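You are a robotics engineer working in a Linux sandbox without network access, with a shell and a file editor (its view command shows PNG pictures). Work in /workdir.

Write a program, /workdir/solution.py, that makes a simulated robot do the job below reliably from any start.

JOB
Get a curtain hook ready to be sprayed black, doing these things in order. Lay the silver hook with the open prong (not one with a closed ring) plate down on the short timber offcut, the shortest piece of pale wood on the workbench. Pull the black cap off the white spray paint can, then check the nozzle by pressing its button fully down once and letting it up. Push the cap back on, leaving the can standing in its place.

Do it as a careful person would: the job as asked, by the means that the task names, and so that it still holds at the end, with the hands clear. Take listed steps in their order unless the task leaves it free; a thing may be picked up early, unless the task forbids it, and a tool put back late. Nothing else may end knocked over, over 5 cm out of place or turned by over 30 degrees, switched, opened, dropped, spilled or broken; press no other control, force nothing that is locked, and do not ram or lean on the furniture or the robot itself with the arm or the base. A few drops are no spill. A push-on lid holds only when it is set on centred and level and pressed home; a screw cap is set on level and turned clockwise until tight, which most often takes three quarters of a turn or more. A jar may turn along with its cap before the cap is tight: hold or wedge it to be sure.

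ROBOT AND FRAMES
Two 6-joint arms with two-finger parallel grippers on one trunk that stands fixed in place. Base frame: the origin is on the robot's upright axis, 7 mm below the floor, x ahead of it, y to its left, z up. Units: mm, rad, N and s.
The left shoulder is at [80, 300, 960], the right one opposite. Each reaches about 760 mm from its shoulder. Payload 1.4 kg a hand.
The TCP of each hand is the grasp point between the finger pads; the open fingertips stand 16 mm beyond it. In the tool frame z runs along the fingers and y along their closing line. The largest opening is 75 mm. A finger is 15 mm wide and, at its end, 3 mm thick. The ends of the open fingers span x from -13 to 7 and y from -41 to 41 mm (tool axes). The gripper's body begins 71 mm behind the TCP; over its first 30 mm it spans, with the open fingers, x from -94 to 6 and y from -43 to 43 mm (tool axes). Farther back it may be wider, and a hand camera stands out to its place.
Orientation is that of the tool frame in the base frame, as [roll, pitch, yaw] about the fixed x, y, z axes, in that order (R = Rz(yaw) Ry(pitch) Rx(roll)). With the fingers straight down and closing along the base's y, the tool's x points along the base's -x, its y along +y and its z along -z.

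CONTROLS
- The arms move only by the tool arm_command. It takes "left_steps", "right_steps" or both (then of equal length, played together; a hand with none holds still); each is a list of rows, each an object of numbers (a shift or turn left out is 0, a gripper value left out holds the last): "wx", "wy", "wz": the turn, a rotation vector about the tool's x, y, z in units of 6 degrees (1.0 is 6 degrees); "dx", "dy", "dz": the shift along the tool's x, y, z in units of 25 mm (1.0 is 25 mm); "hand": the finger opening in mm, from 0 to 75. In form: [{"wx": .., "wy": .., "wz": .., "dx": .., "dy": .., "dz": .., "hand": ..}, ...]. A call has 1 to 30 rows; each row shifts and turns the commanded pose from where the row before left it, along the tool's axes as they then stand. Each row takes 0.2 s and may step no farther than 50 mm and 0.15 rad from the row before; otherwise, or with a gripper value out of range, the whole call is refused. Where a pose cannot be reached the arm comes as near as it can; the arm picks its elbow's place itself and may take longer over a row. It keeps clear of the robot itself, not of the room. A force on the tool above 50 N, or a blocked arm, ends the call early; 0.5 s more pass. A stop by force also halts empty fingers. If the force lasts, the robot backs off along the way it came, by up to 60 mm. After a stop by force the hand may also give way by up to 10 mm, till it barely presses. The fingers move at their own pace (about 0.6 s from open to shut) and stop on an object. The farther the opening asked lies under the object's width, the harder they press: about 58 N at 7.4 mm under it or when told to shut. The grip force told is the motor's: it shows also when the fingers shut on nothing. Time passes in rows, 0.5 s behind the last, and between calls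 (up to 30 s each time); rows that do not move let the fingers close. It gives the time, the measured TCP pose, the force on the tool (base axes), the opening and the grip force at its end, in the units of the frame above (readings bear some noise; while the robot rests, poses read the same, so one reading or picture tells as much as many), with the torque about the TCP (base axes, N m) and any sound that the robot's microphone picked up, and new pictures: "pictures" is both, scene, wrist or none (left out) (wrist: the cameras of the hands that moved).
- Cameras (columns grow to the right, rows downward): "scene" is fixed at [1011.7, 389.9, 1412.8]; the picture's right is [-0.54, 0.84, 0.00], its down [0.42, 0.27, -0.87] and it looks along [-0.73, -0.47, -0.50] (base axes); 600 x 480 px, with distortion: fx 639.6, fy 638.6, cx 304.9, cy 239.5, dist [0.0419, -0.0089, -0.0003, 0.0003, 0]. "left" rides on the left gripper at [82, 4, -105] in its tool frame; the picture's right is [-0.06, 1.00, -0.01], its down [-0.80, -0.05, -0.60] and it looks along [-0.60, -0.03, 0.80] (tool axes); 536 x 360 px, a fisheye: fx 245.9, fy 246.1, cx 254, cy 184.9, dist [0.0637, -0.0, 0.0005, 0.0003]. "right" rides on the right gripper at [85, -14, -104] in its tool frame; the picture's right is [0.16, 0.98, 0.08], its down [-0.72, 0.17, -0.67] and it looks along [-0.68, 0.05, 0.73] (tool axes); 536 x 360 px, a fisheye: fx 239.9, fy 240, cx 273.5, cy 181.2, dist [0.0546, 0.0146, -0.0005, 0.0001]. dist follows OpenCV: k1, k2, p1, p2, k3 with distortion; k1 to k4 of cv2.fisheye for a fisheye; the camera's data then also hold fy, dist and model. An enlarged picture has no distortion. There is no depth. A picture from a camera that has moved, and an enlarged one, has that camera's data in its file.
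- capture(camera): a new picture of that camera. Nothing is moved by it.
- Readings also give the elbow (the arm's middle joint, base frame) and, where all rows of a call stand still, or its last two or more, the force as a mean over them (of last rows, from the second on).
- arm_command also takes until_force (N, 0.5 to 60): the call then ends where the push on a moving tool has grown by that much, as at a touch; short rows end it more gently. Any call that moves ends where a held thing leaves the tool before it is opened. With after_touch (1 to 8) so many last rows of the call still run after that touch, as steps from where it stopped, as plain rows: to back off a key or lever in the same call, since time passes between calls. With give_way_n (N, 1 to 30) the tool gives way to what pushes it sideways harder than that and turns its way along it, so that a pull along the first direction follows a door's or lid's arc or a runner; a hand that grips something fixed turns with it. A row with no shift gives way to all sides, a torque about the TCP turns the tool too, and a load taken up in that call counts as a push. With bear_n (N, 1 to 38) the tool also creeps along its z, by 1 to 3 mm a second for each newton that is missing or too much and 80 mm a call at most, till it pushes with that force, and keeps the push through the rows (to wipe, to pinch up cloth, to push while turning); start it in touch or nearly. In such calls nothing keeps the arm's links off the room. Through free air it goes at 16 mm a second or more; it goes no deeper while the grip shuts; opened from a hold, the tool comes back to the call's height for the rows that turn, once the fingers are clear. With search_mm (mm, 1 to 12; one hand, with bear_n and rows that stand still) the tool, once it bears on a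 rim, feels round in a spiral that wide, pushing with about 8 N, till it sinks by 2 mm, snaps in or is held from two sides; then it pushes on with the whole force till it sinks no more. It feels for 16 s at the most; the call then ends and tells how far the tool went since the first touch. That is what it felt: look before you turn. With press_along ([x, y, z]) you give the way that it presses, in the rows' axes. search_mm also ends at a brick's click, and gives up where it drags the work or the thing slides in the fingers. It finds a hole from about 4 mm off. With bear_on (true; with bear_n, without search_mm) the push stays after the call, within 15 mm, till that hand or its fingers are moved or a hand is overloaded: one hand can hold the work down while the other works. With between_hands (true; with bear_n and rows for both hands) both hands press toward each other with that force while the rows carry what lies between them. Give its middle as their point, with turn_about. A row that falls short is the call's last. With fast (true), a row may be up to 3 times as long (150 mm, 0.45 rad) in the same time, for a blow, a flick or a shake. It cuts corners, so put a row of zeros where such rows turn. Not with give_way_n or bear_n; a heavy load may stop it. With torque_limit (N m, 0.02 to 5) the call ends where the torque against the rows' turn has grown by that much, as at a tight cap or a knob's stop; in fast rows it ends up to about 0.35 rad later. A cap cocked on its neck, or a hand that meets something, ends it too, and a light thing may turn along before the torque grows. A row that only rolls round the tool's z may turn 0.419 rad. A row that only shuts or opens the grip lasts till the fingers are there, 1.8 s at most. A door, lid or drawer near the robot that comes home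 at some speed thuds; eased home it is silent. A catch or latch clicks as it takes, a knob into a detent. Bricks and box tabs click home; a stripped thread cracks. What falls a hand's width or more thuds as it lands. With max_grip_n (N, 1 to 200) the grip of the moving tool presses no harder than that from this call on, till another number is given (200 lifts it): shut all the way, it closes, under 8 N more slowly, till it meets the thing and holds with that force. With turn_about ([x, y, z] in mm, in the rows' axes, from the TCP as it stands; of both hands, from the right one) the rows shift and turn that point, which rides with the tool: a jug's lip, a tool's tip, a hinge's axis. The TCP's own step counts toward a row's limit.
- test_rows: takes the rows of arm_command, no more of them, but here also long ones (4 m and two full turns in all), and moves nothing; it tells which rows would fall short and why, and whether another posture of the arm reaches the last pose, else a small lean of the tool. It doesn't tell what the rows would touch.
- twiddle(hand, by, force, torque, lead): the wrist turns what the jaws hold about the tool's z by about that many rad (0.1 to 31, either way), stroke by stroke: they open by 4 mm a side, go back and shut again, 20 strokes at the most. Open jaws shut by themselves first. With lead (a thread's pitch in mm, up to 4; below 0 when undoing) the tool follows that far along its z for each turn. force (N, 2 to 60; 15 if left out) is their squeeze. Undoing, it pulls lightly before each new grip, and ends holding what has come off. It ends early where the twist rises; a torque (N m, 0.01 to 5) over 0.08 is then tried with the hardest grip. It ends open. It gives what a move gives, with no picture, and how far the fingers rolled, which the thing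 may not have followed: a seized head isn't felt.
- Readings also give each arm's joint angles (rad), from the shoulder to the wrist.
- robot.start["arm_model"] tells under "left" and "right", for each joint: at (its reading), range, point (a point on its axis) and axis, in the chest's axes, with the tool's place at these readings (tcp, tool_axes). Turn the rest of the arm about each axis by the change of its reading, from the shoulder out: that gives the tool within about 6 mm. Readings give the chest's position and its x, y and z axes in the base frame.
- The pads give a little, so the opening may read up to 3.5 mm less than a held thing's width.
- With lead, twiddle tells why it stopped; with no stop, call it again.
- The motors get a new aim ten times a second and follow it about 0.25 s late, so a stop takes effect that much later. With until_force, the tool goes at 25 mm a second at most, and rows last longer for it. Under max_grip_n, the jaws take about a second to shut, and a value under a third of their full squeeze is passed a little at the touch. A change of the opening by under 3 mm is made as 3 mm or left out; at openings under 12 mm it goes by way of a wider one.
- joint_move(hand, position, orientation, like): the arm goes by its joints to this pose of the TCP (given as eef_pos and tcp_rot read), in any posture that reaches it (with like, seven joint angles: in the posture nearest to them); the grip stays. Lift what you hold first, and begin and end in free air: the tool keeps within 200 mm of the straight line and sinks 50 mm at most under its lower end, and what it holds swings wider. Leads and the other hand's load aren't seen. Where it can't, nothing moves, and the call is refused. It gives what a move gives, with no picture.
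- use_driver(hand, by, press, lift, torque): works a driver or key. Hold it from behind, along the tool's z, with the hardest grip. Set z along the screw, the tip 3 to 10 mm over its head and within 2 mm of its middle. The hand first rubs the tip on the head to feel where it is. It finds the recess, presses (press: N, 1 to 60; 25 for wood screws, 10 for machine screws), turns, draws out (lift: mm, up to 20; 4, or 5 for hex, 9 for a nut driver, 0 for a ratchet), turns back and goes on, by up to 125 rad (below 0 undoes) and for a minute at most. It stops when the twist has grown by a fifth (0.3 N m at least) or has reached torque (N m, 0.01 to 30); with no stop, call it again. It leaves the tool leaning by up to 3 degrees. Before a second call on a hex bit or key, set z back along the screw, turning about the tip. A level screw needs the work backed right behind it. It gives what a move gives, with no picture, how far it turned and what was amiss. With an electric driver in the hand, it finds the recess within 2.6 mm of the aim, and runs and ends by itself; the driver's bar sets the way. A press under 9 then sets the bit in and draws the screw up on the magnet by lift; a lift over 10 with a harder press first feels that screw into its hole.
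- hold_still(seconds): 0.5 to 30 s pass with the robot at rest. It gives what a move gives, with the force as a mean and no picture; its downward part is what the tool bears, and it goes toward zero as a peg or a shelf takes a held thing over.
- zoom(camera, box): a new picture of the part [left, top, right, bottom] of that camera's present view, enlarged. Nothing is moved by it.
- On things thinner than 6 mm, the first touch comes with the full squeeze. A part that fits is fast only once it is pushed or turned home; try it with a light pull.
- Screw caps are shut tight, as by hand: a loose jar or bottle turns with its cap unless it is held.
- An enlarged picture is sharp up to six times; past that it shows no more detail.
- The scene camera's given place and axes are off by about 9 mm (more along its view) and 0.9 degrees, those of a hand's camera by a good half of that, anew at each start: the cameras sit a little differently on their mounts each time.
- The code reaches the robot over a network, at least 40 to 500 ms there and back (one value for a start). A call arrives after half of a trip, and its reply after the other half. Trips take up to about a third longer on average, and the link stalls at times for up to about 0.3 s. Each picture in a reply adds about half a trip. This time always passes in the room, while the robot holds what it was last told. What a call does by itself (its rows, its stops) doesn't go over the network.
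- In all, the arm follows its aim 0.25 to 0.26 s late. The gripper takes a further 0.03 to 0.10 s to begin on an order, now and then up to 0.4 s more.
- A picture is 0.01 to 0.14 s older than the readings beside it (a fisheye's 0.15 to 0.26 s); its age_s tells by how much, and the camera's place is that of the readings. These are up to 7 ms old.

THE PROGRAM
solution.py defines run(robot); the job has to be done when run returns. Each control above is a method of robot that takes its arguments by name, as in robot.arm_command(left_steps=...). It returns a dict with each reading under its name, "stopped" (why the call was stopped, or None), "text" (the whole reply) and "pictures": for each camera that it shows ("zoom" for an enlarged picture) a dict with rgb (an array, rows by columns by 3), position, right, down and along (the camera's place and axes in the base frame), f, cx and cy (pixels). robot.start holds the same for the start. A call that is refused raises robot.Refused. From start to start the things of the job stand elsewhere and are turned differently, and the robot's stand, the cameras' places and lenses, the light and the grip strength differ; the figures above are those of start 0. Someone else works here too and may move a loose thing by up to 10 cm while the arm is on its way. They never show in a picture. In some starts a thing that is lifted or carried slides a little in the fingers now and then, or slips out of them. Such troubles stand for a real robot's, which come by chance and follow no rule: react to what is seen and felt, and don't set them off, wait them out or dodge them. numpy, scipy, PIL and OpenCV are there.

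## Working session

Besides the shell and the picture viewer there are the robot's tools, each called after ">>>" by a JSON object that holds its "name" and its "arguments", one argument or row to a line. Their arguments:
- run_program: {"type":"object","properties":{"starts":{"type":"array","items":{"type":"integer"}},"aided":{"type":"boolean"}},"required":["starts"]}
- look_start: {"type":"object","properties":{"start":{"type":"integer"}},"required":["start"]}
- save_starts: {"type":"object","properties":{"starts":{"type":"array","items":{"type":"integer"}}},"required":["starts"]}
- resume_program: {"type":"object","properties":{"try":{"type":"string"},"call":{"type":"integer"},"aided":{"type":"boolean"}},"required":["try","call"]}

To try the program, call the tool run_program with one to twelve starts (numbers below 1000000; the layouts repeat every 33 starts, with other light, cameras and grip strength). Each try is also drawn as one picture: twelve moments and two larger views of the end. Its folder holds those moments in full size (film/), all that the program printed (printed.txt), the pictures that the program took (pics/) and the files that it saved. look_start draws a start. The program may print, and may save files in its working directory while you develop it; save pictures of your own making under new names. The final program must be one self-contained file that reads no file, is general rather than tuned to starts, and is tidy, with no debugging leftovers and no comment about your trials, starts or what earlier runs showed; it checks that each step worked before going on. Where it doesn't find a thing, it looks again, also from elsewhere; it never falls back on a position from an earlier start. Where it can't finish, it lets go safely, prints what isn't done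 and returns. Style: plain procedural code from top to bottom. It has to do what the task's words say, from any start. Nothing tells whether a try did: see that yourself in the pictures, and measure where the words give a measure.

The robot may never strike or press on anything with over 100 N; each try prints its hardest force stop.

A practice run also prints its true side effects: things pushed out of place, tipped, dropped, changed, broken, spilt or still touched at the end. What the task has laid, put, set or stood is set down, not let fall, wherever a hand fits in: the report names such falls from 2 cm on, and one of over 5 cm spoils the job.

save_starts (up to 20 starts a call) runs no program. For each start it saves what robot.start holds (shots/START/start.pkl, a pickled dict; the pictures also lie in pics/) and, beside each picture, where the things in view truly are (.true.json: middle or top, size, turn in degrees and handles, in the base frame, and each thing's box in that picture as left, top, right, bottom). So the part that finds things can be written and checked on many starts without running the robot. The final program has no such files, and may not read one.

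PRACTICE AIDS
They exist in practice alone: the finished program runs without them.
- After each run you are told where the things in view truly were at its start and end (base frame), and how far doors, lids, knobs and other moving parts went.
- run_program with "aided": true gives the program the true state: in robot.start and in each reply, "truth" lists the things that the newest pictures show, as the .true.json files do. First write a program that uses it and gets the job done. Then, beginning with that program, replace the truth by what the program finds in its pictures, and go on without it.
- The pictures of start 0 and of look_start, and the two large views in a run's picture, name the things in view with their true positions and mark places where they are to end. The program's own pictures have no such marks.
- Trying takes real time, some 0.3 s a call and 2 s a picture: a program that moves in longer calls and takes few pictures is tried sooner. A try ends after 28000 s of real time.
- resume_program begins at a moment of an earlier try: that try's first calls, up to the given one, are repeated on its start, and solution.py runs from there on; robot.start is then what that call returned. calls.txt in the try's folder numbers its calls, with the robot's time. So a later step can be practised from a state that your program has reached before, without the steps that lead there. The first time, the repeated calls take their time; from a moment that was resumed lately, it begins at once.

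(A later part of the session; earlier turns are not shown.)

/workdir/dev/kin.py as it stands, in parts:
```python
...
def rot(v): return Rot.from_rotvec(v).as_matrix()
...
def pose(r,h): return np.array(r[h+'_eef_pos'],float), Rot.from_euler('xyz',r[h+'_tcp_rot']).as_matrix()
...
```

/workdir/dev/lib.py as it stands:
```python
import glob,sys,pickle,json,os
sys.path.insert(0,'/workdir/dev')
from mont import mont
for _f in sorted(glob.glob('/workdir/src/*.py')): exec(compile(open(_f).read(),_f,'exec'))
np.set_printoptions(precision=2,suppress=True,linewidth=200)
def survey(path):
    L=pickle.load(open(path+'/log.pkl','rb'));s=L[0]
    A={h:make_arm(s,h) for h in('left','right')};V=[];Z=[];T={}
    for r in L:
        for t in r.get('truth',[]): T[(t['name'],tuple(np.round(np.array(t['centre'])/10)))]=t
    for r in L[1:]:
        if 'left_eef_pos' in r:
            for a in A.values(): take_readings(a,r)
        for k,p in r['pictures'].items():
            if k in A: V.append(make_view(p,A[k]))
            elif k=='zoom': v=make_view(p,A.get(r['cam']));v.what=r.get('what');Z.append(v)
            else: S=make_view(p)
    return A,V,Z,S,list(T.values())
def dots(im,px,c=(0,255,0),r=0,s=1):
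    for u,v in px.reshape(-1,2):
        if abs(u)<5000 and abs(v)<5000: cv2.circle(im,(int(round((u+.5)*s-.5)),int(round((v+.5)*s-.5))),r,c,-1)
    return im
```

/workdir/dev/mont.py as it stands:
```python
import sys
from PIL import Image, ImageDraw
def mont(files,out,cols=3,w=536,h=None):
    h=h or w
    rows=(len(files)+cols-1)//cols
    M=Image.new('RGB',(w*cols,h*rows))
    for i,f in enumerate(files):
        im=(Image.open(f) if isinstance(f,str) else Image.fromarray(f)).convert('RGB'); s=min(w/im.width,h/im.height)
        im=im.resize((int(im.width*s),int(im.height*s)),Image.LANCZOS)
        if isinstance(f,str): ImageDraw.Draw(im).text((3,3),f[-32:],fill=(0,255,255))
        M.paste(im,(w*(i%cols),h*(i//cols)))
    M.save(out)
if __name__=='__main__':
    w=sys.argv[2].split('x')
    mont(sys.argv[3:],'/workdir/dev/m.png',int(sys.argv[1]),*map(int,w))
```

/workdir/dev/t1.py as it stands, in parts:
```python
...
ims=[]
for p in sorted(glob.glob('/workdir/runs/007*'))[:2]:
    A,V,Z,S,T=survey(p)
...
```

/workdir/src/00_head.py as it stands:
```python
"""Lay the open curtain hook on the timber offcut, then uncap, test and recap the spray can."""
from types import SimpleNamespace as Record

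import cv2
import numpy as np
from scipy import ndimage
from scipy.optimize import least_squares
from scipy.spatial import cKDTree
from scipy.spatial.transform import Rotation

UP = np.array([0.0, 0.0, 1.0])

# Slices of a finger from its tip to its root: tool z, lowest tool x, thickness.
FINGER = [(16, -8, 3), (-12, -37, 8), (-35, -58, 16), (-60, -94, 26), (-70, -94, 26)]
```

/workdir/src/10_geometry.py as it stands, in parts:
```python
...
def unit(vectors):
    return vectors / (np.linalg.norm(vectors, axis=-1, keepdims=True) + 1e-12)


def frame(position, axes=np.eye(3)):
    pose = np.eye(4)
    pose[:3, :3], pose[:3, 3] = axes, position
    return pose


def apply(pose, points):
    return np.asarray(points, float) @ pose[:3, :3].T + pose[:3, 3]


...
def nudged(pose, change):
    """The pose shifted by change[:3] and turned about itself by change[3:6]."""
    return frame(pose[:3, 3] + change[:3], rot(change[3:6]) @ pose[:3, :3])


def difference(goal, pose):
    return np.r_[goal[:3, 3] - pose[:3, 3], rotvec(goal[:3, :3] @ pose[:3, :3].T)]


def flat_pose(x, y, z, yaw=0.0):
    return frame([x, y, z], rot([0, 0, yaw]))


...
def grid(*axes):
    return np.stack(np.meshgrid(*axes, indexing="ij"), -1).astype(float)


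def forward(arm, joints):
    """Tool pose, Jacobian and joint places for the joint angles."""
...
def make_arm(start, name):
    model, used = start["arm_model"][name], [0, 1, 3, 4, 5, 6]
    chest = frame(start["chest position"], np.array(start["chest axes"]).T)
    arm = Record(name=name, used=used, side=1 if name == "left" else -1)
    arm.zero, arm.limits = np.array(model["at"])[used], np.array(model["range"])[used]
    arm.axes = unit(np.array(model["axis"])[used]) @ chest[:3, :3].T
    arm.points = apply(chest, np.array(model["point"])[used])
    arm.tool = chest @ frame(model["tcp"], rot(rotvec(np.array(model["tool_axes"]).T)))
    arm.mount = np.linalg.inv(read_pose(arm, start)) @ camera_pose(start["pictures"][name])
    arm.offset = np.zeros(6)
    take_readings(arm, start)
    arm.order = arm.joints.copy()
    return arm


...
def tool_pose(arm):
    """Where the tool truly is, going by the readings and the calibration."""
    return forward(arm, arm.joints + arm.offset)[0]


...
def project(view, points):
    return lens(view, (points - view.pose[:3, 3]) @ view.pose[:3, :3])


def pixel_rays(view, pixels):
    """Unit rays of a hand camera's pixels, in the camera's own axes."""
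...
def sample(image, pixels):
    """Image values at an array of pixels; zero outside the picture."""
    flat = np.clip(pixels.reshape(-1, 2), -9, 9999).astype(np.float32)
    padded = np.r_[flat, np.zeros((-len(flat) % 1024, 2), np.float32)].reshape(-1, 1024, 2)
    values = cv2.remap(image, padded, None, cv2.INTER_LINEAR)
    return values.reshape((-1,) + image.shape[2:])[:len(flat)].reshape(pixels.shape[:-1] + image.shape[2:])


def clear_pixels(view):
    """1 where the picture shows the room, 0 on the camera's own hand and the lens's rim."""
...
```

View /workdir/dev/m.png

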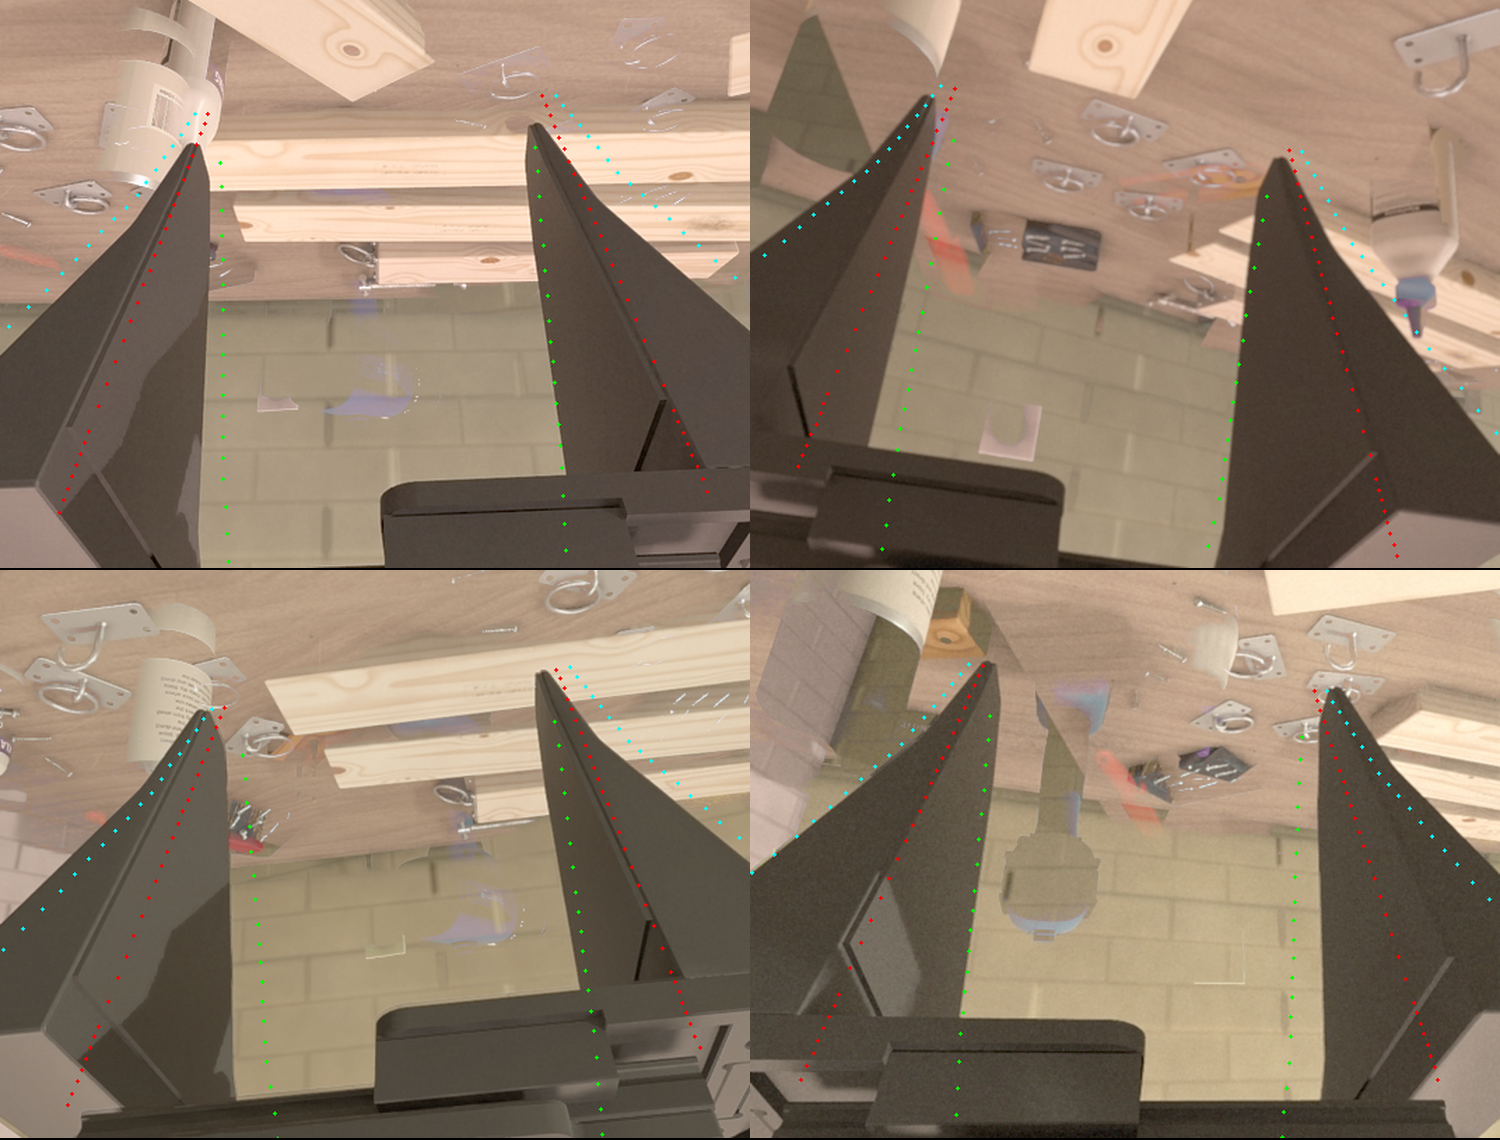

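```bash
cd /workdir; cat > src/20_fit.py <<'E'
# ---------------------------------------------------------------- fitting outlines to pictures
# An outline is an array with one row for each point: place, tangent, the direction
# toward the thing's inside, and how the inside looks (DARK, PALE or PLAIN; HIDDEN if unseen).

DARK, PALE, PLAIN, HIDDEN = 1, -1, 0, 9


def outline_rows(points, tangents, inward, shade):
    parts = np.broadcast_arrays(points, tangents, inward)
    return np.c_[np.hstack(parts), np.broadcast_to(shade, len(points))].astype(float)


def line_outline(a, b, inward, shade, count):
    a, b = np.array(a, float), np.array(b, float)
    return outline_rows(a + np.outer((np.arange(count) + 0.5) / count, b - a), unit(b - a), inward, shade)


def placed(pose, outline):
    turn = pose[:3, :3].T
    return np.c_[apply(pose, outline[:, :3]), outline[:, 3:6] @ turn, outline[:, 6:9] @ turn, outline[:, 9]]


def contrast(change, shade):
    """Strength of a colour change from inside to outside, given how the inside looks."""
    light = change.mean(-1)
    hue = np.linalg.norm(change - light[..., None], axis=-1)
    return np.where(shade == PLAIN, np.hypot(light, 1.5 * hue), np.maximum(light * shade, 0))


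def edge_profiles(view, outline_of, values, spread, reach):
    """Edge strength across each seen outline point, and how the values move the points."""
    outline = outline_of(values, view)
    pixels = project(view, outline[:, :3])
    seen = (outline[:, 9] != HIDDEN) & (sample(view.clear, pixels) > 0.99)
    outline, pixels = outline[seen], pixels[seen]
    if not seen.any():
        return np.zeros((0, 2 * reach + 1)), np.zeros((0, len(values))), seen
    along = unit(project(view, outline[:, :3] + 0.1 * outline[:, 3:6]) - pixels)
    across = along[:, ::-1] * [1, -1]
    across[((project(view, outline[:, :3] + 0.1 * outline[:, 6:9]) - pixels) * across).sum(1) > 0] *= -1
    scan = pixels[:, None] + np.arange(-reach - 1, reach + 2)[:, None] * across[:, None]
    colour = sum(sample(view.log, scan + k * along[:, None]) for k in (-1.5, 0, 1.5)) / 3
    clear = sample(view.clear, scan) > 0.99
    strength = contrast(colour[:, 2:] - colour[:, :-2], outline[:, 9:]) * (clear[:, 2:] & clear[:, :-2])
    slopes = [((project(view, outline_of(values + step, view)[seen, :3]) - pixels) * across).sum(1) * 100
              for step in np.diag(spread) / 100]
    return strength, np.transpose(slopes), seen


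def search_profiles(strength, slopes):
    """The change (in spreads) that lays most of the outline on edges, by a narrowing random search."""
    random, reach = np.random.default_rng(0), strength.shape[1] // 2
    votes, rows = strength / (strength + 0.12), np.arange(len(strength))
    votes -= np.median(votes, axis=1, keepdims=True)
    normal = slopes.T @ slopes / len(slopes)
    width = max(np.sqrt(np.trace(normal)) / 4, 1.0)
    trials = random.normal(size=(3000, slopes.shape[1])) * random.uniform(0.3, 1.4, (3000, 1))
    while True:
        smooth = ndimage.gaussian_filter1d(ndimage.maximum_filter1d(votes, 2 * int(width / 2) + 1), width / 2)
        columns = np.clip(np.round(trials @ slopes.T).astype(int) + reach, 0, 2 * reach)
        best = trials[np.argsort(0.003 * (trials ** 2).sum(1) - smooth[rows, columns].mean(1))[:60]]
        if width < 0.8:
            return best[0]
        width *= 0.72
        scatter = np.linalg.inv(normal * len(normal) / width ** 2 + 6 * np.eye(len(normal)))
        trials = np.r_[best, np.repeat(best, 20, 0) + random.multivariate_normal(0 * best[0], scatter, 1200)]


def fit_outline(views, outline_of, spread):
    """Find the values (zero, give or take their spread) that lay the outline on the pictures' edges.

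    Returns them with a mark for each point of each view: 1 on an edge, 0 off it, NaN unseen."""
    spread = np.array(spread, float)
    values = np.zeros(len(spread))

    def measure(reach):
        parts = zip(*[edge_profiles(view, outline_of, values, spread, reach) for view in views])
        return [np.concatenate(part) for part in parts]

    for share in (1.0, 0.25):
        _, slopes, seen = measure(1)
        if seen.sum() >= 12:
            strength, slopes, _ = measure(int(min(3 * share * np.linalg.norm(slopes, axis=1).max() + 4, 150)))
            values += search_profiles(strength, slopes * share) * spread * share
    for softness in (2.0, 1.2, 0.8, 0.7):
        strength, slopes, seen = measure(4)
        rows = np.arange(len(strength))
        peak = np.argmax(strength[:, 1:-1] * np.exp(-np.arange(-3, 4) ** 2 / 14.0), 1) + 1
        before, at, after = (strength[rows, peak + k] for k in (-1, 0, 1))
        miss = peak - 4 + np.clip((after - before) / np.maximum(2 * (2 * at - before - after), 1e-6), -1, 1)
        weight = (at / (at + 0.08)) ** 2 / (1 + (miss / softness) ** 2) ** 2
        values += spread * np.linalg.solve(slopes.T @ (slopes * weight[:, None]) + np.eye(len(spread)),
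                                           slopes.T @ (weight * miss) - values / spread)
    marks = np.full(len(seen), np.nan)
    marks[seen] = (abs(miss) < 1.2) & (at > 0.06)
    return values, marks.reshape(len(views), -1)


def share_found(marks):
    """The share of the seen outline that lies on edges; low if little of it is seen."""
    return np.nansum(marks) / max(np.isfinite(marks).sum(), 0.3 * marks.size)


E
cat > dev/t2.py <<'E'
from lib import *
G=np.array([[6,17,-42],[6,7,-14],[5.5,2.5,15.5],[5.5,0,15.5],[-7,0,15.5],[-37,0,-14],[-58,1.5,-35]],float)
G={-1:G.copy(),1:G.copy()}
def fo(G,gap=75):
    o=[]
    for side in(-1,1):
        P=(G[side]+[0,gap/2,0])*[1,side,1]
        for i,(a,b,n) in enumerate(zip(P,P[1:],(14,16,2,6,12,10))):
            o.append(line_outline(a,b,[0,-side,0] if i<2 else [0,0,-1] if i==2 else [0,side,0],DARK,n))
    return np.vstack(o)
C=[]
for p in sorted(glob.glob('/workdir/runs/007*')):
    A,V,Z,S,T=survey(p)
    for a in A.values():
        z=[v for v in Z if v.what=='fingers' and v.arm is a];v=z[0]
        v.log=np.maximum(z[0].log,z[1].log);v.clear[:]=1;v.pose=a.mount.copy()
        f=[w for w in V if w.arm is a];w=f[0];w.log=np.median([k.log for k in f],0);w.clear[:]=1;w.pose=a.mount.copy()
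        C.append((v,w))
for it in range(4):
    O=fo(G);X=[];obs=[]
    for v,w in C:
        f=lambda x,view: placed(view.pose@np.linalg.inv(nudged(view.pose,x)),O)
        x,m=fit_outline([v],f,[4,4,4,.006,.006,.006]);x2,m2=fit_outline([w],f,[4,4,4,.006,.006,.006])
        if it==3: print(x[:3],np.degrees(x[3:]),share_found(m),'fish tcp diff',(nudged(v.pose,x2)@np.linalg.inv(nudged(v.pose,x)))[:3,3],share_found(m2))
        free=[(0,1),(1,1),(1,2),(2,1),(4,0),(5,1),(6,1)]
        def g(y,view):
            H={s:G[s].copy() for s in G}
            for k,(i,j) in enumerate(free): H[-1][i,j]+=y[6+k];H[1][i,j]+=y[6+7+k]
            return placed(view.pose@np.linalg.inv(nudged(view.pose,y[:6])),fo(H))
        st,sl,_=edge_profiles(v,g,np.r_[x,np.zeros(14)],np.r_[[3]*3,[.005]*3,np.ones(14)],8 if it<2 else 3)
        w2=st**4+1e-12;obs.append((sl,(w2*(np.arange(st.shape[1])-st.shape[1]//2)).sum(1)/w2.sum(1)));X.append(x/np.r_[[3]*3,[.005]*3])
    n=len(C)
    def res(y): return np.concatenate([sl@np.r_[y[14+6*i:20+6*i],y[:14]]-d for i,(sl,d) in enumerate(obs)]+[(y[14:]+np.ravel(X))*.5,y[:14]*.3])
    s=least_squares(res,np.zeros(14+6*n),loss='soft_l1');y=s.x
    for k,(i,j) in enumerate(free): G[-1][i,j]+=y[k];G[1][i,j]+=y[7+k]
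    print(np.median(abs(s.fun)),np.mean(X,0)*[3,3,3,.29,.29,.29])
print(np.c_[G[-1],G[1]])
E
cd dev; time python3 t2.py
```

```text
0.254662481384108 [-2.13  0.21  0.04  0.11  0.37 -0.09]
0.21497566316839942 [-0.66  0.27 -0.38  0.05  0.18  0.02]
0.20310718072499884 [-0.53  0.32 -0.43  0.09  0.11  0.01]
[4.58 1.78 1.32] [-0.47  0.41 -0.01] 0.9833333333333333 fish tcp diff [-0.29  0.24  0.61] 0.9916666666666667
[0.15 3.9  2.42] [-0.14  0.15  0.5 ] 0.9658119658119658 fish tcp diff [-0.18  0.19  0.83] 0.9916666666666667
[ 0.72  3.05 -2.38] [-0.43  0.06 -0.31] 0.9083333333333333 fish tcp diff [-0.08  0.3   0.08] 0.9833333333333333
[-2.4  -1.8   0.38] [0.33 0.1  0.4 ] 0.9576271186440678 fish tcp diff [-0.79  0.19  0.9 ] 0.9916666666666667
[ -2.64   4.58 -11.66] [-0.05  0.04 -0.39] 0.8583333333333333 fish tcp diff [-0.22  0.39  0.52] 0.975
[ 0.98 -2.53 -7.21] [0.34 0.22 0.14] 0.975 fish tcp diff [-0.16  0.28  0.8 ] 0.9833333333333333
[-1.33 -4.03  5.3 ] [ 0.32 -0.07  0.26] 0.991304347826087 fish tcp diff [-0.23  0.16  0.53] 1.0
[ 0.7  -2.59 -0.4 ] [ 0.51 -0.18  0.16] 0.9833333333333333 fish tcp diff [0.19 0.44 0.13] 0.9833333333333333
[-3.43 -0.3   4.47] [-0.31 -0.3  -0.23] 0.9913793103448276 fish tcp diff [-0.2   0.27  0.51] 0.9916666666666667
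[-4.02  2.15  6.93] [ 0.35  0.45 -0.19] 0.9122807017543859 fish tcp diff [-0.73  0.09  0.6 ] 0.9833333333333333
[ 2.47 -1.69 -7.88] [-0.35  0.3  -0.08] 0.975 fish tcp diff [-0.13  0.22  0.42] 0.9833333333333333
[-1.78 -0.1   2.64] [ 0.52  0.26 -0.37] 0.907563025210084 fish tcp diff [-0.07  0.05 -0.07] 0.9916666666666667
0.20124341244083005 [-0.5   0.2  -0.5   0.05  0.12 -0.01]
[[  6.    19.49 -42.     6.    19.81 -42.  ]
 [  6.     7.14 -11.99   6.     7.13 -11.66]
 [  5.5    2.67  15.5    5.5    2.71  15.5 ]
 [  5.5    0.    15.5    5.5    0.    15.5 ]
 [ -7.42   0.    15.5   -6.98   0.    15.5 ]
 [-37.     1.93 -14.   -37.     2.02 -14.  ]
 [-58.     3.71 -35.   -58.     4.03 -35.  ]]
real	0m5.089s
user	0m8.525s
sys	0m0.296s
```

```bash
cd /workdir
cat > src/30_calibrate.py <<'E'
# ---------------------------------------------------------------- calibration

def fingers_outline(gap):
    parts = []
    for side in (-1, 1):
        corners = (np.array(FINGER_OUTLINE) + [0, gap / 2, 0]) * [1, side, 1]
        inward = [[0, -side, 0]] * 2 + [[0, 0, -1]] + [[0, side, 0]] * 3
        parts += [line_outline(a, b, way, DARK, count)
                  for a, b, way, count in zip(corners, corners[1:], inward, (10, 16, 2, 6, 12, 8))]
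    return np.vstack(parts)


def calibrate_mount(arm, views):
    """Find how the camera sits on the hand from the outline of the fingers."""
    given, fingers = arm.mount, fingers_outline(views[0].gap)
    change, marks = fit_outline(views, lambda v, view: placed(view.pose @ np.linalg.inv(nudged(given, v)), fingers),
                                [4, 4, 5, 0.006, 0.006, 0.006])
    if share_found(marks) > 0.5:
        arm.mount = nudged(given, change)
    for view in views:
        view.pose, view.clear = forward(arm, view.joints + arm.offset)[0] @ arm.mount, clear_pixels(view)
    return share_found(marks) > 0.5


def local_contrast(image, valid, width):
    """The image less its local mean, scaled by its local spread."""
    def blur(values):
        return cv2.GaussianBlur(values * valid, (0, 0), width) / (cv2.GaussianBlur(valid, (0, 0), width) + 1e-6)
    detail = image - blur(image)
    return valid * detail / np.sqrt(blur(detail ** 2) + 0.02 ** 2)


def match_features(views, level):
    """Rows (view, other view, ray, other ray) of features that two views share.

    They are sought in the pictures as taken, and in the pictures laid flat at the given level."""
    floor = grid(np.arange(280, 1000, 1.5), np.arange(-680, 800, 1.5), [level])[:, :, 0]
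    sift, matches = cv2.SIFT_create(1500, contrastThreshold=0.02), []
    for laid_flat in (False, True):
        features = []
        for view in views:
            height, width = view.clear.shape
            pixels = project(view, floor) if laid_flat else grid(range(height), range(width))[..., ::-1]
            valid = (sample(view.clear, pixels) > 0.99).astype(np.float32)
            image = local_contrast(sample(view.log.mean(2), pixels), valid, 10)
            keys, codes = sift.detectAndCompute(np.clip(128 + 45 * image, 0, 255).astype(np.uint8),
                                                cv2.erode(valid.astype(np.uint8), np.ones((7, 7))))
            spots = sample(pixels.astype(np.float32), np.array([key.pt for key in keys]))
            features.append((pixel_rays(view, spots), codes))
        for i, (rays, codes) in enumerate(features):
            for j, (other_rays, other_codes) in enumerate(features[:i]):
                matches += [np.r_[i, j, rays[best.queryIdx], other_rays[best.trainIdx]]
                            for best, second in cv2.BFMatcher().knnMatch(codes, other_codes, 2)
                            if best.distance < 0.72 * second.distance]
    return np.array(matches)


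def cross_rays(poses, matches):
    """For each match: the angle by which its rays miss, their crossing, and how sure its height is (mm/rad)."""
    first, second = poses[matches[:, 0].astype(int)], poses[matches[:, 1].astype(int)]
    a = np.einsum("nij,nj->ni", first[:, :3, :3], matches[:, 2:5])
    b = np.einsum("nij,nj->ni", second[:, :3, :3], matches[:, 5:8])
    base, both = second[:, :3, 3] - first[:, :3, 3], np.cross(a, b)
    side_a, side_b = np.cross(base, a), np.cross(base, b)
    miss = (side_a * b).sum(1) / np.sqrt((side_a ** 2 + side_b ** 2).sum(1))
    sine = np.linalg.norm(both, axis=1) + 1e-9
    distance = (side_b * both).sum(1) / sine ** 2
    return miss, first[:, :3, 3] + a * distance[:, None], abs(distance) / sine


def calibrate_arms(arms, views, level):
    """Find the joints' offsets and the views' poses from shared features. Returns the bench's height."""
    matches, pixel = match_features(views, level), 1 / 245
    spread = np.r_[np.tile(JOINT_OFFSET_SPREAD, 2), np.full(6 * len(views), JOINT_PLAY), np.full(6, 0.002), 30]

    def poses_of(values):
        values = values * spread
        offsets, mounts = values[:-7].reshape(-1, 6), values[-7:-1].reshape(2, 3)
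        return np.array([forward(view.arm, view.joints + offsets[view.arm is arms[1] and 1 or 0] + play)[0]
                         @ frame([0, 0, 0], rot(mounts[view.arm is arms[1] and 1 or 0])) @ view.arm.mount
                         for view, play in zip(views, offsets[2:])])

    def errors(values, on_bench, softness):
        miss, points, doubt = cross_rays(poses_of(values), matches)
        off = np.r_[miss, ((points[:, 2] - level - values[-1] * spread[-1]) / doubt)[on_bench]] / pixel
        return np.r_[np.sign(off) * np.sqrt(np.log1p((off / softness) ** 2)), values]

    values, on_bench = np.zeros(len(spread)), np.zeros(len(matches), bool)
    for softness, slab in ((8, 0), (2, 0), (0.8, 0), (0.6, 12), (0.5, 6)):
        if slab:
            miss, points, doubt = cross_rays(poses_of(values), matches)
            good = (abs(miss) < 1.5 * pixel) & (doubt * pixel < 14) & (points[:, 0] < 1000) & (abs(points[:, 1]) < 600)
            levels = level + np.arange(-45, 45)
            crowd = np.exp(-((points[good, 2] - levels[:, None]) / 6) ** 2).sum(1)
            peaks = (crowd == ndimage.maximum_filter1d(crowd, 31)) & (crowd > 0.3 * crowd.max())
            values[-1] = (levels[peaks][0] - level) / spread[-1]
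            on_bench = good & (abs(points[:, 2] - levels[peaks][0]) < slab)
        values = least_squares(errors, values, args=(on_bench, softness), max_nfev=12).x
    for arm, offset in zip(arms, (values * spread)[:12].reshape(2, 6)):
        arm.offset = offset
    for view, pose in zip(views, poses_of(values)):
        view.pose = pose
    print(len(matches), good.sum(), on_bench.sum())  #DBG
    return level + values[-1] * spread[-1]


E
cat >> src/00_head.py <<'E'
# A finger's outline as its camera sees it: tool x, distance from the pad's face, tool z.
FINGER_OUTLINE = [(6, 19.6, -42), (6, 7.15, -11.8), (5.5, 2.7, 15.5), (5.5, 0, 15.5), (-7.2, 0, 15.5),
                  (-37, 2, -14), (-58, 3.85, -35)]
JOINT_OFFSET_SPREAD = np.radians([1, 1, 1, 2, 2, 2])
JOINT_PLAY = np.radians(0.3)


E
cat > dev/t3.py <<'E'
from lib import *
import time
ims=[];OUT={}
for p in sorted(glob.glob('/workdir/runs/00[78]*')):
    t0=time.time()
    A,V,Z,S,T=survey(p)
    for a in A.values():
        print(calibrate_mount(a,[v for v in Z if v.what=='fingers' and v.arm is a]+[v for v in V if v.arm is a]),end=' ')
    z=calibrate_arms([A['left'],A['right']],V,800)
    zt=[t for t in T if t['name']=='open hook'][0]['foot_top_z'][0]
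    print(p[-8:],'bench err %.1f'%(z-zt),*[np.degrees(a.offset) for a in A.values()],*[difference(tool_pose(a),forward(a,a.joints)[0])[:3] for a in A.values()],'%.0fs'%(time.time()-t0))
    for v in Z:
        w=[w for w in V if w.arm is v.arm and abs(w.joints-v.joints).max()<1e-6][0];v.pose=w.pose;v.clear=clear_pixels(v)
    OUT[p.split('start')[1]]=(A,V,Z,S,T,z)
    G=grid(np.arange(300,900,2),np.arange(-600,600,2),[z])[:,:,0]
    W=np.array([sample(v.clear,project(v,G)) for v in V])[...,None];I=np.array([sample(v.rgb,project(v,G)) for v in V])
    im=((I*W).sum(0)/(W.sum(0)+1e-6)).astype('u1')
    for t in T:
        if t['name'] in('open hook','ring hook','wood screw'): dots(im,np.array([t['centre'][1]+600,t['centre'][0]-300])/2,r=1)
    ims.append(im)
mont(ims[:4],'/workdir/dev/m.png',2,800,400)
pickle.dump(OUT,open('/workdir/dev/cal.pkl','wb'))
E
cd dev; time python3 t3.py
```

```text
False False 3369 1567 1060
7_start0 bench err -1.2 [-0.27  0.36  0.22 -1.92 -1.11  0.01] [-0.22  0.52 -0.18 -0.67  0.13 -3.35] [ 7.14 -4.54 -1.4 ] [ 5.07 -2.43 -1.16] 9s
False False 3410 1492 936
7_start1 bench err -2.2 [ 0.4   0.01 -0.08 -2.84  0.5   1.64] [-0.75  0.53 -0.66 -1.25  0.45 -0.36] [10.89 -6.14  2.78] [ 9.31 -2.47  1.6 ] 9s
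False False 5082 2563 1928
_start12 bench err -6.6 [-0.75  0.22 -1.06  2.25  0.18 -1.87] [ 0.59 -0.27  0.93  0.26  1.16  0.68] [-4.27  7.7   2.47] [-3.73 -1.17 -3.2 ] 10s
False False 4258 1965 1331
7_start2 bench err -4.2 [ 0.86  0.64  1.03 -0.86  0.32  1.35] [-1.06  0.64 -0.28  2.77 -0.69 -1.72] [ 0.67 -5.24 -7.49] [-7.75 -7.83 -3.44] 9s
False False 2734 1281 814
7_start7 bench err 3.6 [-0.8   0.22  0.02  0.4  -3.54 -2.01] [ 0.08  0.43  0.32  0.13 -0.23 -2.84] [-3.01 -3.75 -1.39] [-0.38 -1.26 -3.69] 9s
False False 2833 1221 670
7_start8 bench err -0.5 [-0.39 -0.11 -0.51  1.26 -1.63 -1.53] [-0.89  0.22  0.22 -0.96 -2.98  0.64] [-4.72  0.04  2.06] [ 2.28  5.53 -1.32] 9s
real	0m58.088s
user	1m35.638s
sys	0m2.461s
```

View /workdir/dev/m.png

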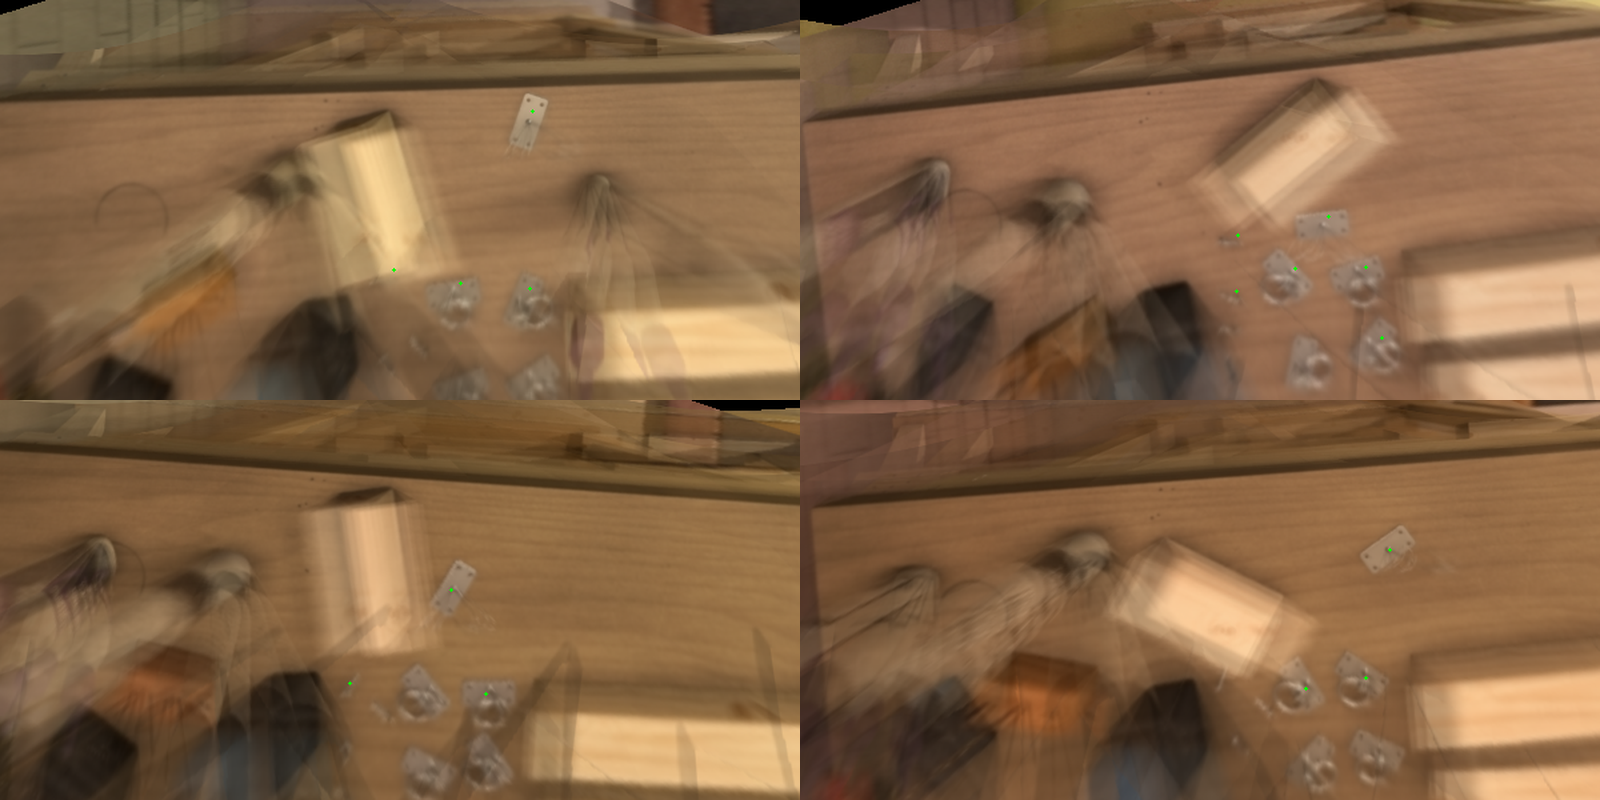

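```bash
cd /workdir; python3 - <<'E'
s=open('src/30_calibrate.py').read()
s=s.replace("""    given, fingers = arm.mount, fingers_outline(views[0].gap)
""","""    given, fingers = arm.mount, fingers_outline(views[0].gap)
    for view in views:
        view.clear[3:-3, 3:-3] = 1
""")
s=s.replace("view.arm is arms[1] and 1 or 0","view.arm.index")
open('src/30_calibrate.py','w').write(s)
s=open('src/10_geometry.py').read()
s=s.replace('side=1 if name == "left" else -1)','index=int(name == "right"), side=1 if name == "left" else -1)')
open('src/10_geometry.py','w').write(s)
E
cd dev; python3 t3.py; cat > t4.py <<'E'
from lib import *
C=pickle.load(open('cal.pkl','rb'))
ims=[]
for k,(A,V,Z,S,T,z) in C.items():
    ims+=[v.rgb[70:-70,70:-70] for v in Z if v.what=='open hook']
for k,(A,V,Z,S,T,z) in C.items():
    ims+=[v.rgb for v in Z if v.what=='spray paint can']
mont(ims,'m2.png',6,300)
E
python3 t4.py
```

```text
True True 3514 1599 1081
7_start0 bench err -2.3 [-0.29  0.33 -0.11 -2.04 -1.5   0.25] [-0.08  0.29 -0.09 -0.69  0.25 -4.05] [ 7.91 -6.11  0.5 ] [ 4.45 -2.81 -0.42] 9s
True True 3486 1515 948
7_start1 bench err -0.9 [ 0.35  0.18 -0.09 -3.29 -0.24  0.9 ] [-0.14  0.37 -0.76 -1.18  0.39 -0.64] [12.42 -8.16  2.38] [7.89 0.44 2.82] 9s
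True True 5169 2638 1975
_start12 bench err -2.3 [-0.23  0.34 -0.05  0.98  0.08 -2.05] [0.47 0.16 0.14 0.2  0.81 0.57] [-2.35  4.04 -2.06] [-0.91  0.26 -1.54] 12s
True True 4308 1999 1363
7_start2 bench err -5.1 [ 0.71  0.59  0.35 -0.15  0.54  1.47] [-1.02  0.5   0.45  2.01 -0.97 -1.7 ] [-0.05 -3.48 -4.43] [-7.11 -6.51 -5.77] 10s
True True 2765 1267 799
7_start7 bench err 2.6 [-1.23  0.12 -0.12  1.08 -4.15 -2.6 ] [-0.1  -0.15  0.09  0.63 -0.68 -3.08] [-5.28 -1.98 -0.65] [-3.04 -2.06 -0.14] 9s
True True 2788 1202 659
7_start8 bench err 3.1 [-0.9   0.12 -0.22  0.37 -1.93 -1.62] [-0.62 -0.09 -0.32 -0.5  -3.46  1.11] [-0.76  0.62  0.18] [0.06 8.11 2.46] 9s
```

View /workdir/dev/m2.png

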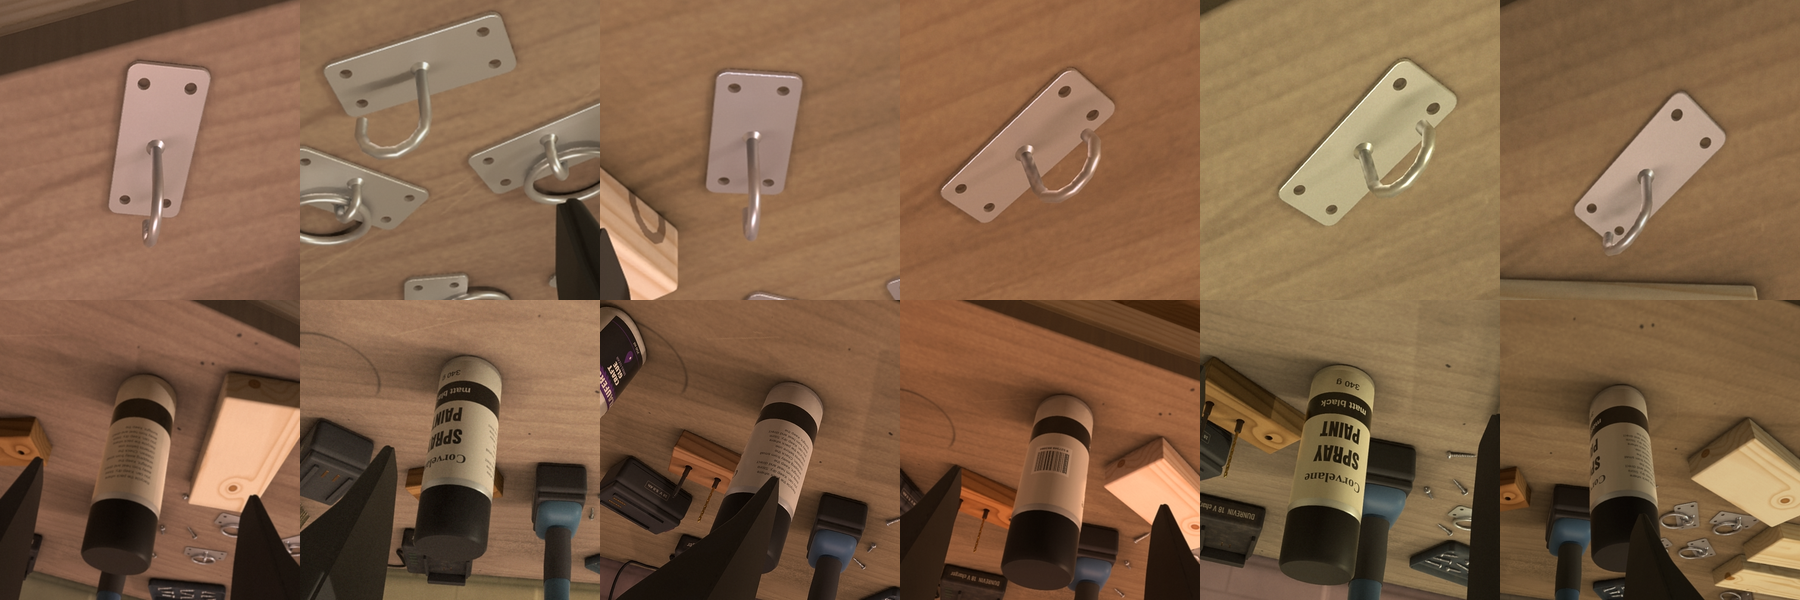

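```bash
cd /workdir; sed -i 's/np.radians(\[1, 1, 1, 2, 2, 2\])/np.radians([0.4, 0.35, 0.35, 2, 2, 2])/' src/00_head.py
cat >> src/00_head.py <<'E'
# Shapes of the things (mm). Each thing's origin lies in the middle of its underside.
OFFCUT = np.array([200.0, 89.0, 38.0])
PLATE = np.array([80.0, 37.0, 2.5])
HOLE_X, HOLE_Y, HOLE_RADIUS = 31.0, 10.5, 2.8
PRONG_RADIUS, PRONG_BEND, PRONG_RISE, PRONG_END = 3.0, 15.0, 28.0, 18.0
CAN_RADIUS, BAND_LOW, BAND_HIGH = 33.0, 28.0, 50.0
CAP_SEAT, CAP_HEIGHT, CAP_RADIUS, CAP_TOP_RADIUS = 162.0, 42.0, 33.5, 32.5


E
cat > src/40_shapes.py <<'E'
# ---------------------------------------------------------------- outlines of the things

def eye_in(pose, view):
    return (view.pose[:3, 3] - pose[:3, 3]) @ pose[:3, :3]


def spokes(angles):
    return np.stack([np.cos(angles), np.sin(angles), 0 * angles], -1)


def arc_outline(centre, radius, angles, inward, shade):
    out = spokes(angles)
    return outline_rows(centre + radius * out, spokes(angles + np.pi / 2), -out if inward is None else inward, shade)


def rectangle_outline(size, shade, corner, counts):
    parts = []
    for axis, sign in ((0, -1), (0, 1), (1, -1), (1, 1)):
        out, along = np.eye(3)[axis] * sign, np.eye(3)[1 - axis] * (size[1 - axis] / 2 - corner)
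        middle = out * size[axis] / 2 + UP * size[2]
        parts.append(line_outline(middle - along, middle + along, -out, shade, counts[axis]))
    return np.vstack(parts)


def offcut_outline(pose, view):
    return placed(pose, rectangle_outline(OFFCUT - [1, 1, 0.5], PALE, 4, (12, 20)))


def plate_outline(pose, view):
    angles = np.arange(8) * np.pi / 4
    holes = [arc_outline([x, y, PLATE[2]], HOLE_RADIUS, angles, None, DARK)
             for x in (-HOLE_X, HOLE_X) for y in (-HOLE_Y, HOLE_Y)]
    return placed(pose, np.vstack([rectangle_outline(PLATE, PLAIN, 5, (9, 18))] + holes))


def rod_outline(middle, radius, eye):
    along = unit(np.gradient(middle, axis=0))
    side = unit(np.cross(along, middle - eye))
    return np.vstack([outline_rows(middle + k * radius * side, along, -k * side, PLAIN) for k in (-1, 1)])


def prong_line():
    angles = np.linspace(0, np.pi, 13)
    bend = np.c_[PRONG_BEND * (1 - np.cos(angles)), 0 * angles, PRONG_RISE + PRONG_BEND * np.sin(angles)]
    return np.r_[np.outer(np.linspace(9, PRONG_RISE - 4, 5), UP), bend,
                 np.linspace([2 * PRONG_BEND, 0, PRONG_RISE - 4], [2 * PRONG_BEND, 0, PRONG_END + 2], 2)]


def prong_outline(pose, view):
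    return placed(pose, rod_outline(prong_line(), PRONG_RADIUS, eye_in(pose, view)))


def hook_outline(pose, view):
    return np.r_[plate_outline(pose, view), prong_outline(pose, view)]


def facing(eye, radius):
    """The bearing of the eye from an upright cylinder, and half the angle of the side that it sees."""
    return np.arctan2(eye[1], eye[0]), np.arccos(min(radius / np.hypot(eye[0], eye[1]), 0.99))


def wall_outline(eye, low, high, shade, count):
    """The two flanks of a round wall between the (radius, height) pairs low and high."""
    bearing, half = facing(eye, low[0])
    return np.vstack([line_outline(out * low[0] + UP * low[1], out * high[0] + UP * high[1], -out, shade, count)
                      for out in spokes(bearing + np.array([-half, half]))])


def rim_outline(eye, radius, height, near, inward, shade, count=18):
    """The near or the far part of a level circle on a round wall."""
    bearing, half = facing(eye, radius)
    bearing, half = (bearing, half) if near else (bearing + np.pi, np.pi - half)
    return arc_outline(UP * height, radius, bearing + np.linspace(-0.85, 0.85, count) * half, UP * inward, shade)


def cap_outline(pose, view):
    eye = eye_in(pose, view)
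    return placed(pose, np.r_[wall_outline(eye, (CAP_RADIUS, 1), (CAP_TOP_RADIUS, CAP_HEIGHT - 2), DARK, 10),
                              rim_outline(eye, CAP_RADIUS, 0, True, 1, DARK),
                              rim_outline(eye, CAP_TOP_RADIUS - 0.5, CAP_HEIGHT - 0.4, eye[2] < CAP_HEIGHT, -1, DARK)])


def body_outline(pose, view):
    eye = eye_in(pose, view)
    return placed(pose, np.r_[wall_outline(eye, (CAN_RADIUS, BAND_LOW), (CAN_RADIUS, BAND_HIGH), DARK, 4),
                              wall_outline(eye, (CAN_RADIUS, BAND_HIGH), (CAN_RADIUS, CAP_SEAT - 8), PLAIN, 16),
                              rim_outline(eye, CAN_RADIUS, BAND_LOW, True, 1, DARK, 14),
                              rim_outline(eye, CAN_RADIUS, BAND_HIGH, True, -1, DARK, 14)])


def capped_can_outline(pose, view):
    return np.r_[body_outline(pose, view), cap_outline(pose @ frame(UP * CAP_SEAT), view)]


def fit_pose(views, outline, pose, spread):
    """Refine a thing's pose. The spread is in mm for the shifts and in degrees for the turns."""
    spread = np.r_[spread[:3], np.radians(spread[3:])] + 1e-5
    change, marks = fit_outline(views, lambda v, view: outline(nudged(pose, v), view), spread)
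    return nudged(pose, change), marks


E
cat >> dev/lib.py <<'E'
def tpose(T,name):
    t=[t for t in T if t['name']==name][0]; return flat_pose(*t['centre'][:2],t['foot_top_z'][0],np.radians(t['yaw']))
def show(v,o,marks=None,s=1,crop=True,gamma=.7):
    im=cv2.resize((255*(v.rgb/255.)**gamma).astype('u1'),None,fx=s,fy=s,interpolation=cv2.INTER_CUBIC);px=project(v,o[:,:3])
    m=np.ones(len(px)) if marks is None else marks.ravel()
    dots(im,px[m==1],(0,255,0),1,s);dots(im,px[m==0],(255,0,0),1,s);dots(im,px[np.isnan(m)],(0,128,255),1,s)
    if crop:
        c=(px.min(0)+px.max(0))/2*s;h=(np.ptp(px,axis=0).max()/2+20)*s
        im2=im[int(max(0,c[1]-h)):int(max(1,c[1]+h)),int(max(0,c[0]-h)):int(max(1,c[0]+h))]
        if im2.size and min(im2.shape[:2])>5: im=im2
    return im
E
cd dev; python3 t3.py | grep bench; cat > t5.py <<'E'
from lib import *
import lib
C=pickle.load(open('cal.pkl','rb'))
ims=[]
for name,out,keys,sp in(('open hook',hook_outline,['HOLE_X','HOLE_Y','HOLE_RADIUS','PRONG_RADIUS','PRONG_BEND','PRONG_RISE'],[1,1,.2,.3,1,1]),('spray paint can',capped_can_outline,['BAND_LOW','BAND_HIGH','CAP_RADIUS','CAP_TOP_RADIUS','CAP_HEIGHT'],[3,3,.5,.5,1])):
  for k,(A,V,Z,S,T,z) in C.items():
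    P0=tpose(T,name);P=P0.copy();P[2,3]=z
    zs=[v for v in Z if v.what==name]
    P,m=fit_pose(zs,out,P,[10,10,1,.3,.3,1])
    base=[getattr(lib,a) for a in keys]
    def f(x,view):
        for a,b,d in zip(keys,base,x[6:]): setattr(lib,a,b+d)
        return out(nudged(P,x),view)
    x,m=fit_outline(zs+(V if 'can' in name else []),f,[2,2,2,.01,.01,.01]+sp)
    ims.append(show(zs[0],f(x,zs[0]),m[0]))
    for a,b in zip(keys,base): setattr(lib,a,b)
    d=difference(nudged(P,x),P0)
    print(k,name,d[:3],'dz',round(nudged(P,x)[2,3]-z,1),np.degrees(d[3:]),np.array(base)+x[6:],round(share_found(m),2))
mont(ims,'m.png',6,300)
E
time python3 t5.py
```

```text
7_start0 bench err -1.5 [-0.16  0.14  0.   -2.02 -1.45  0.34] [-0.02  0.11  0.02 -0.66  0.27 -3.99] [ 7.03 -6.45  0.84] [ 3.66 -2.78 -0.1 ] 8s
7_start1 bench err -1.5 [ 0.32  0.1   0.08 -3.41 -0.23  0.88] [-0.11  0.11 -0.17 -1.6   0.4  -0.59] [12.44 -7.92  2.04] [7.55 0.48 1.52] 9s
_start12 bench err -1.8 [-0.13  0.22 -0.02  1.03  0.1  -1.99] [0.38 0.08 0.1  0.31 0.78 0.52] [-2.98  3.76 -1.63] [-1.24 -0.36 -1.04] 10s
7_start2 bench err -2.4 [0.54 0.26 0.2  0.24 0.52 1.47] [-0.61  0.38  0.05  2.38 -0.88 -1.48] [-1.56 -2.01 -2.35] [-8.48 -4.85 -3.56] 9s
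7_start7 bench err 3.8 [-0.84  0.02 -0.06  1.09 -4.04 -2.33] [-0.07 -0.19  0.03  0.81 -0.66 -3.05] [-6.31 -3.65 -0.48] [-3.71 -2.18  0.24] 8s
7_start8 bench err 3.8 [-0.63 -0.   -0.02  0.35 -1.84 -1.41] [-0.41 -0.18 -0.09 -0.55 -3.38  1.24] [-1.81 -0.38 -0.15] [-0.8   8.85  1.85] 8s
0 open hook [11.73 -3.71 -2.8 ] dz -1.3 [-0.18 -0.21  0.02] [31.06 10.54  2.69  2.65 14.8  27.94] 0.88
1 open hook [14.61 -6.62 -2.29] dz -0.7 [ 0.15 -0.1  -0.  ] [31.   10.36  2.69  2.73 14.87 28.08] 0.89
12 open hook [0.2  3.19 0.04] dz 1.9 [-0.35 -0.41  0.  ] [30.77 10.52  2.66  2.73 14.79 27.93] 0.88
2 open hook [-0.36 -6.24 -1.91] dz 0.5 [-0.03  0.27 -1.14] [30.92 10.44  2.68  2.75 14.83 27.93] 0.91
7 open hook [-4.2  -5.16  1.55] dz -2.3 [-0.04  0.37 -0.43] [30.86 10.45  2.7   2.72 14.68 27.58] 0.87
8 open hook [1.12 0.45 0.82] dz -3.0 [-0.03  0.52  0.81] [30.92 10.47  2.64  2.67 14.85 28.17] 0.88
0 spray paint can [ 7.89 -4.32 -4.69] dz -3.2 [-0.01 -0.18 -0.  ] [40.17 63.3  32.66 31.63 43.64] 0.81
1 spray paint can [ 8.81 -4.6  -4.94] dz -3.4 [-0.05 -0.33 -0.  ] [40.74 49.26 32.59 31.7  43.37] 0.74
12 spray paint can [ 4.16  1.26 -3.71] dz -1.9 [-0.13 -0.75 -0.  ] [36.88 61.77 32.89 31.94 42.97] 0.8
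2 spray paint can [-4.44 -5.03 -5.8 ] dz -3.4 [ 0.07 -0.33 -0.  ] [39.27 48.77 32.61 31.36 44.76] 0.74
7 spray paint can [-7.31 -2.88 -0.82] dz -4.7 [-0.29 -0.32 -0.  ] [41.04 49.59 32.91 32.07 43.9 ] 0.79
8 spray paint can [ 1.38  5.03 -1.7 ] dz -5.5 [ 0.26 -0.32 -0.  ] [40.8  65.08 32.48 31.3  43.73] 0.85
real	0m5.675s
user	0m8.549s
sys	0m0.324s
```

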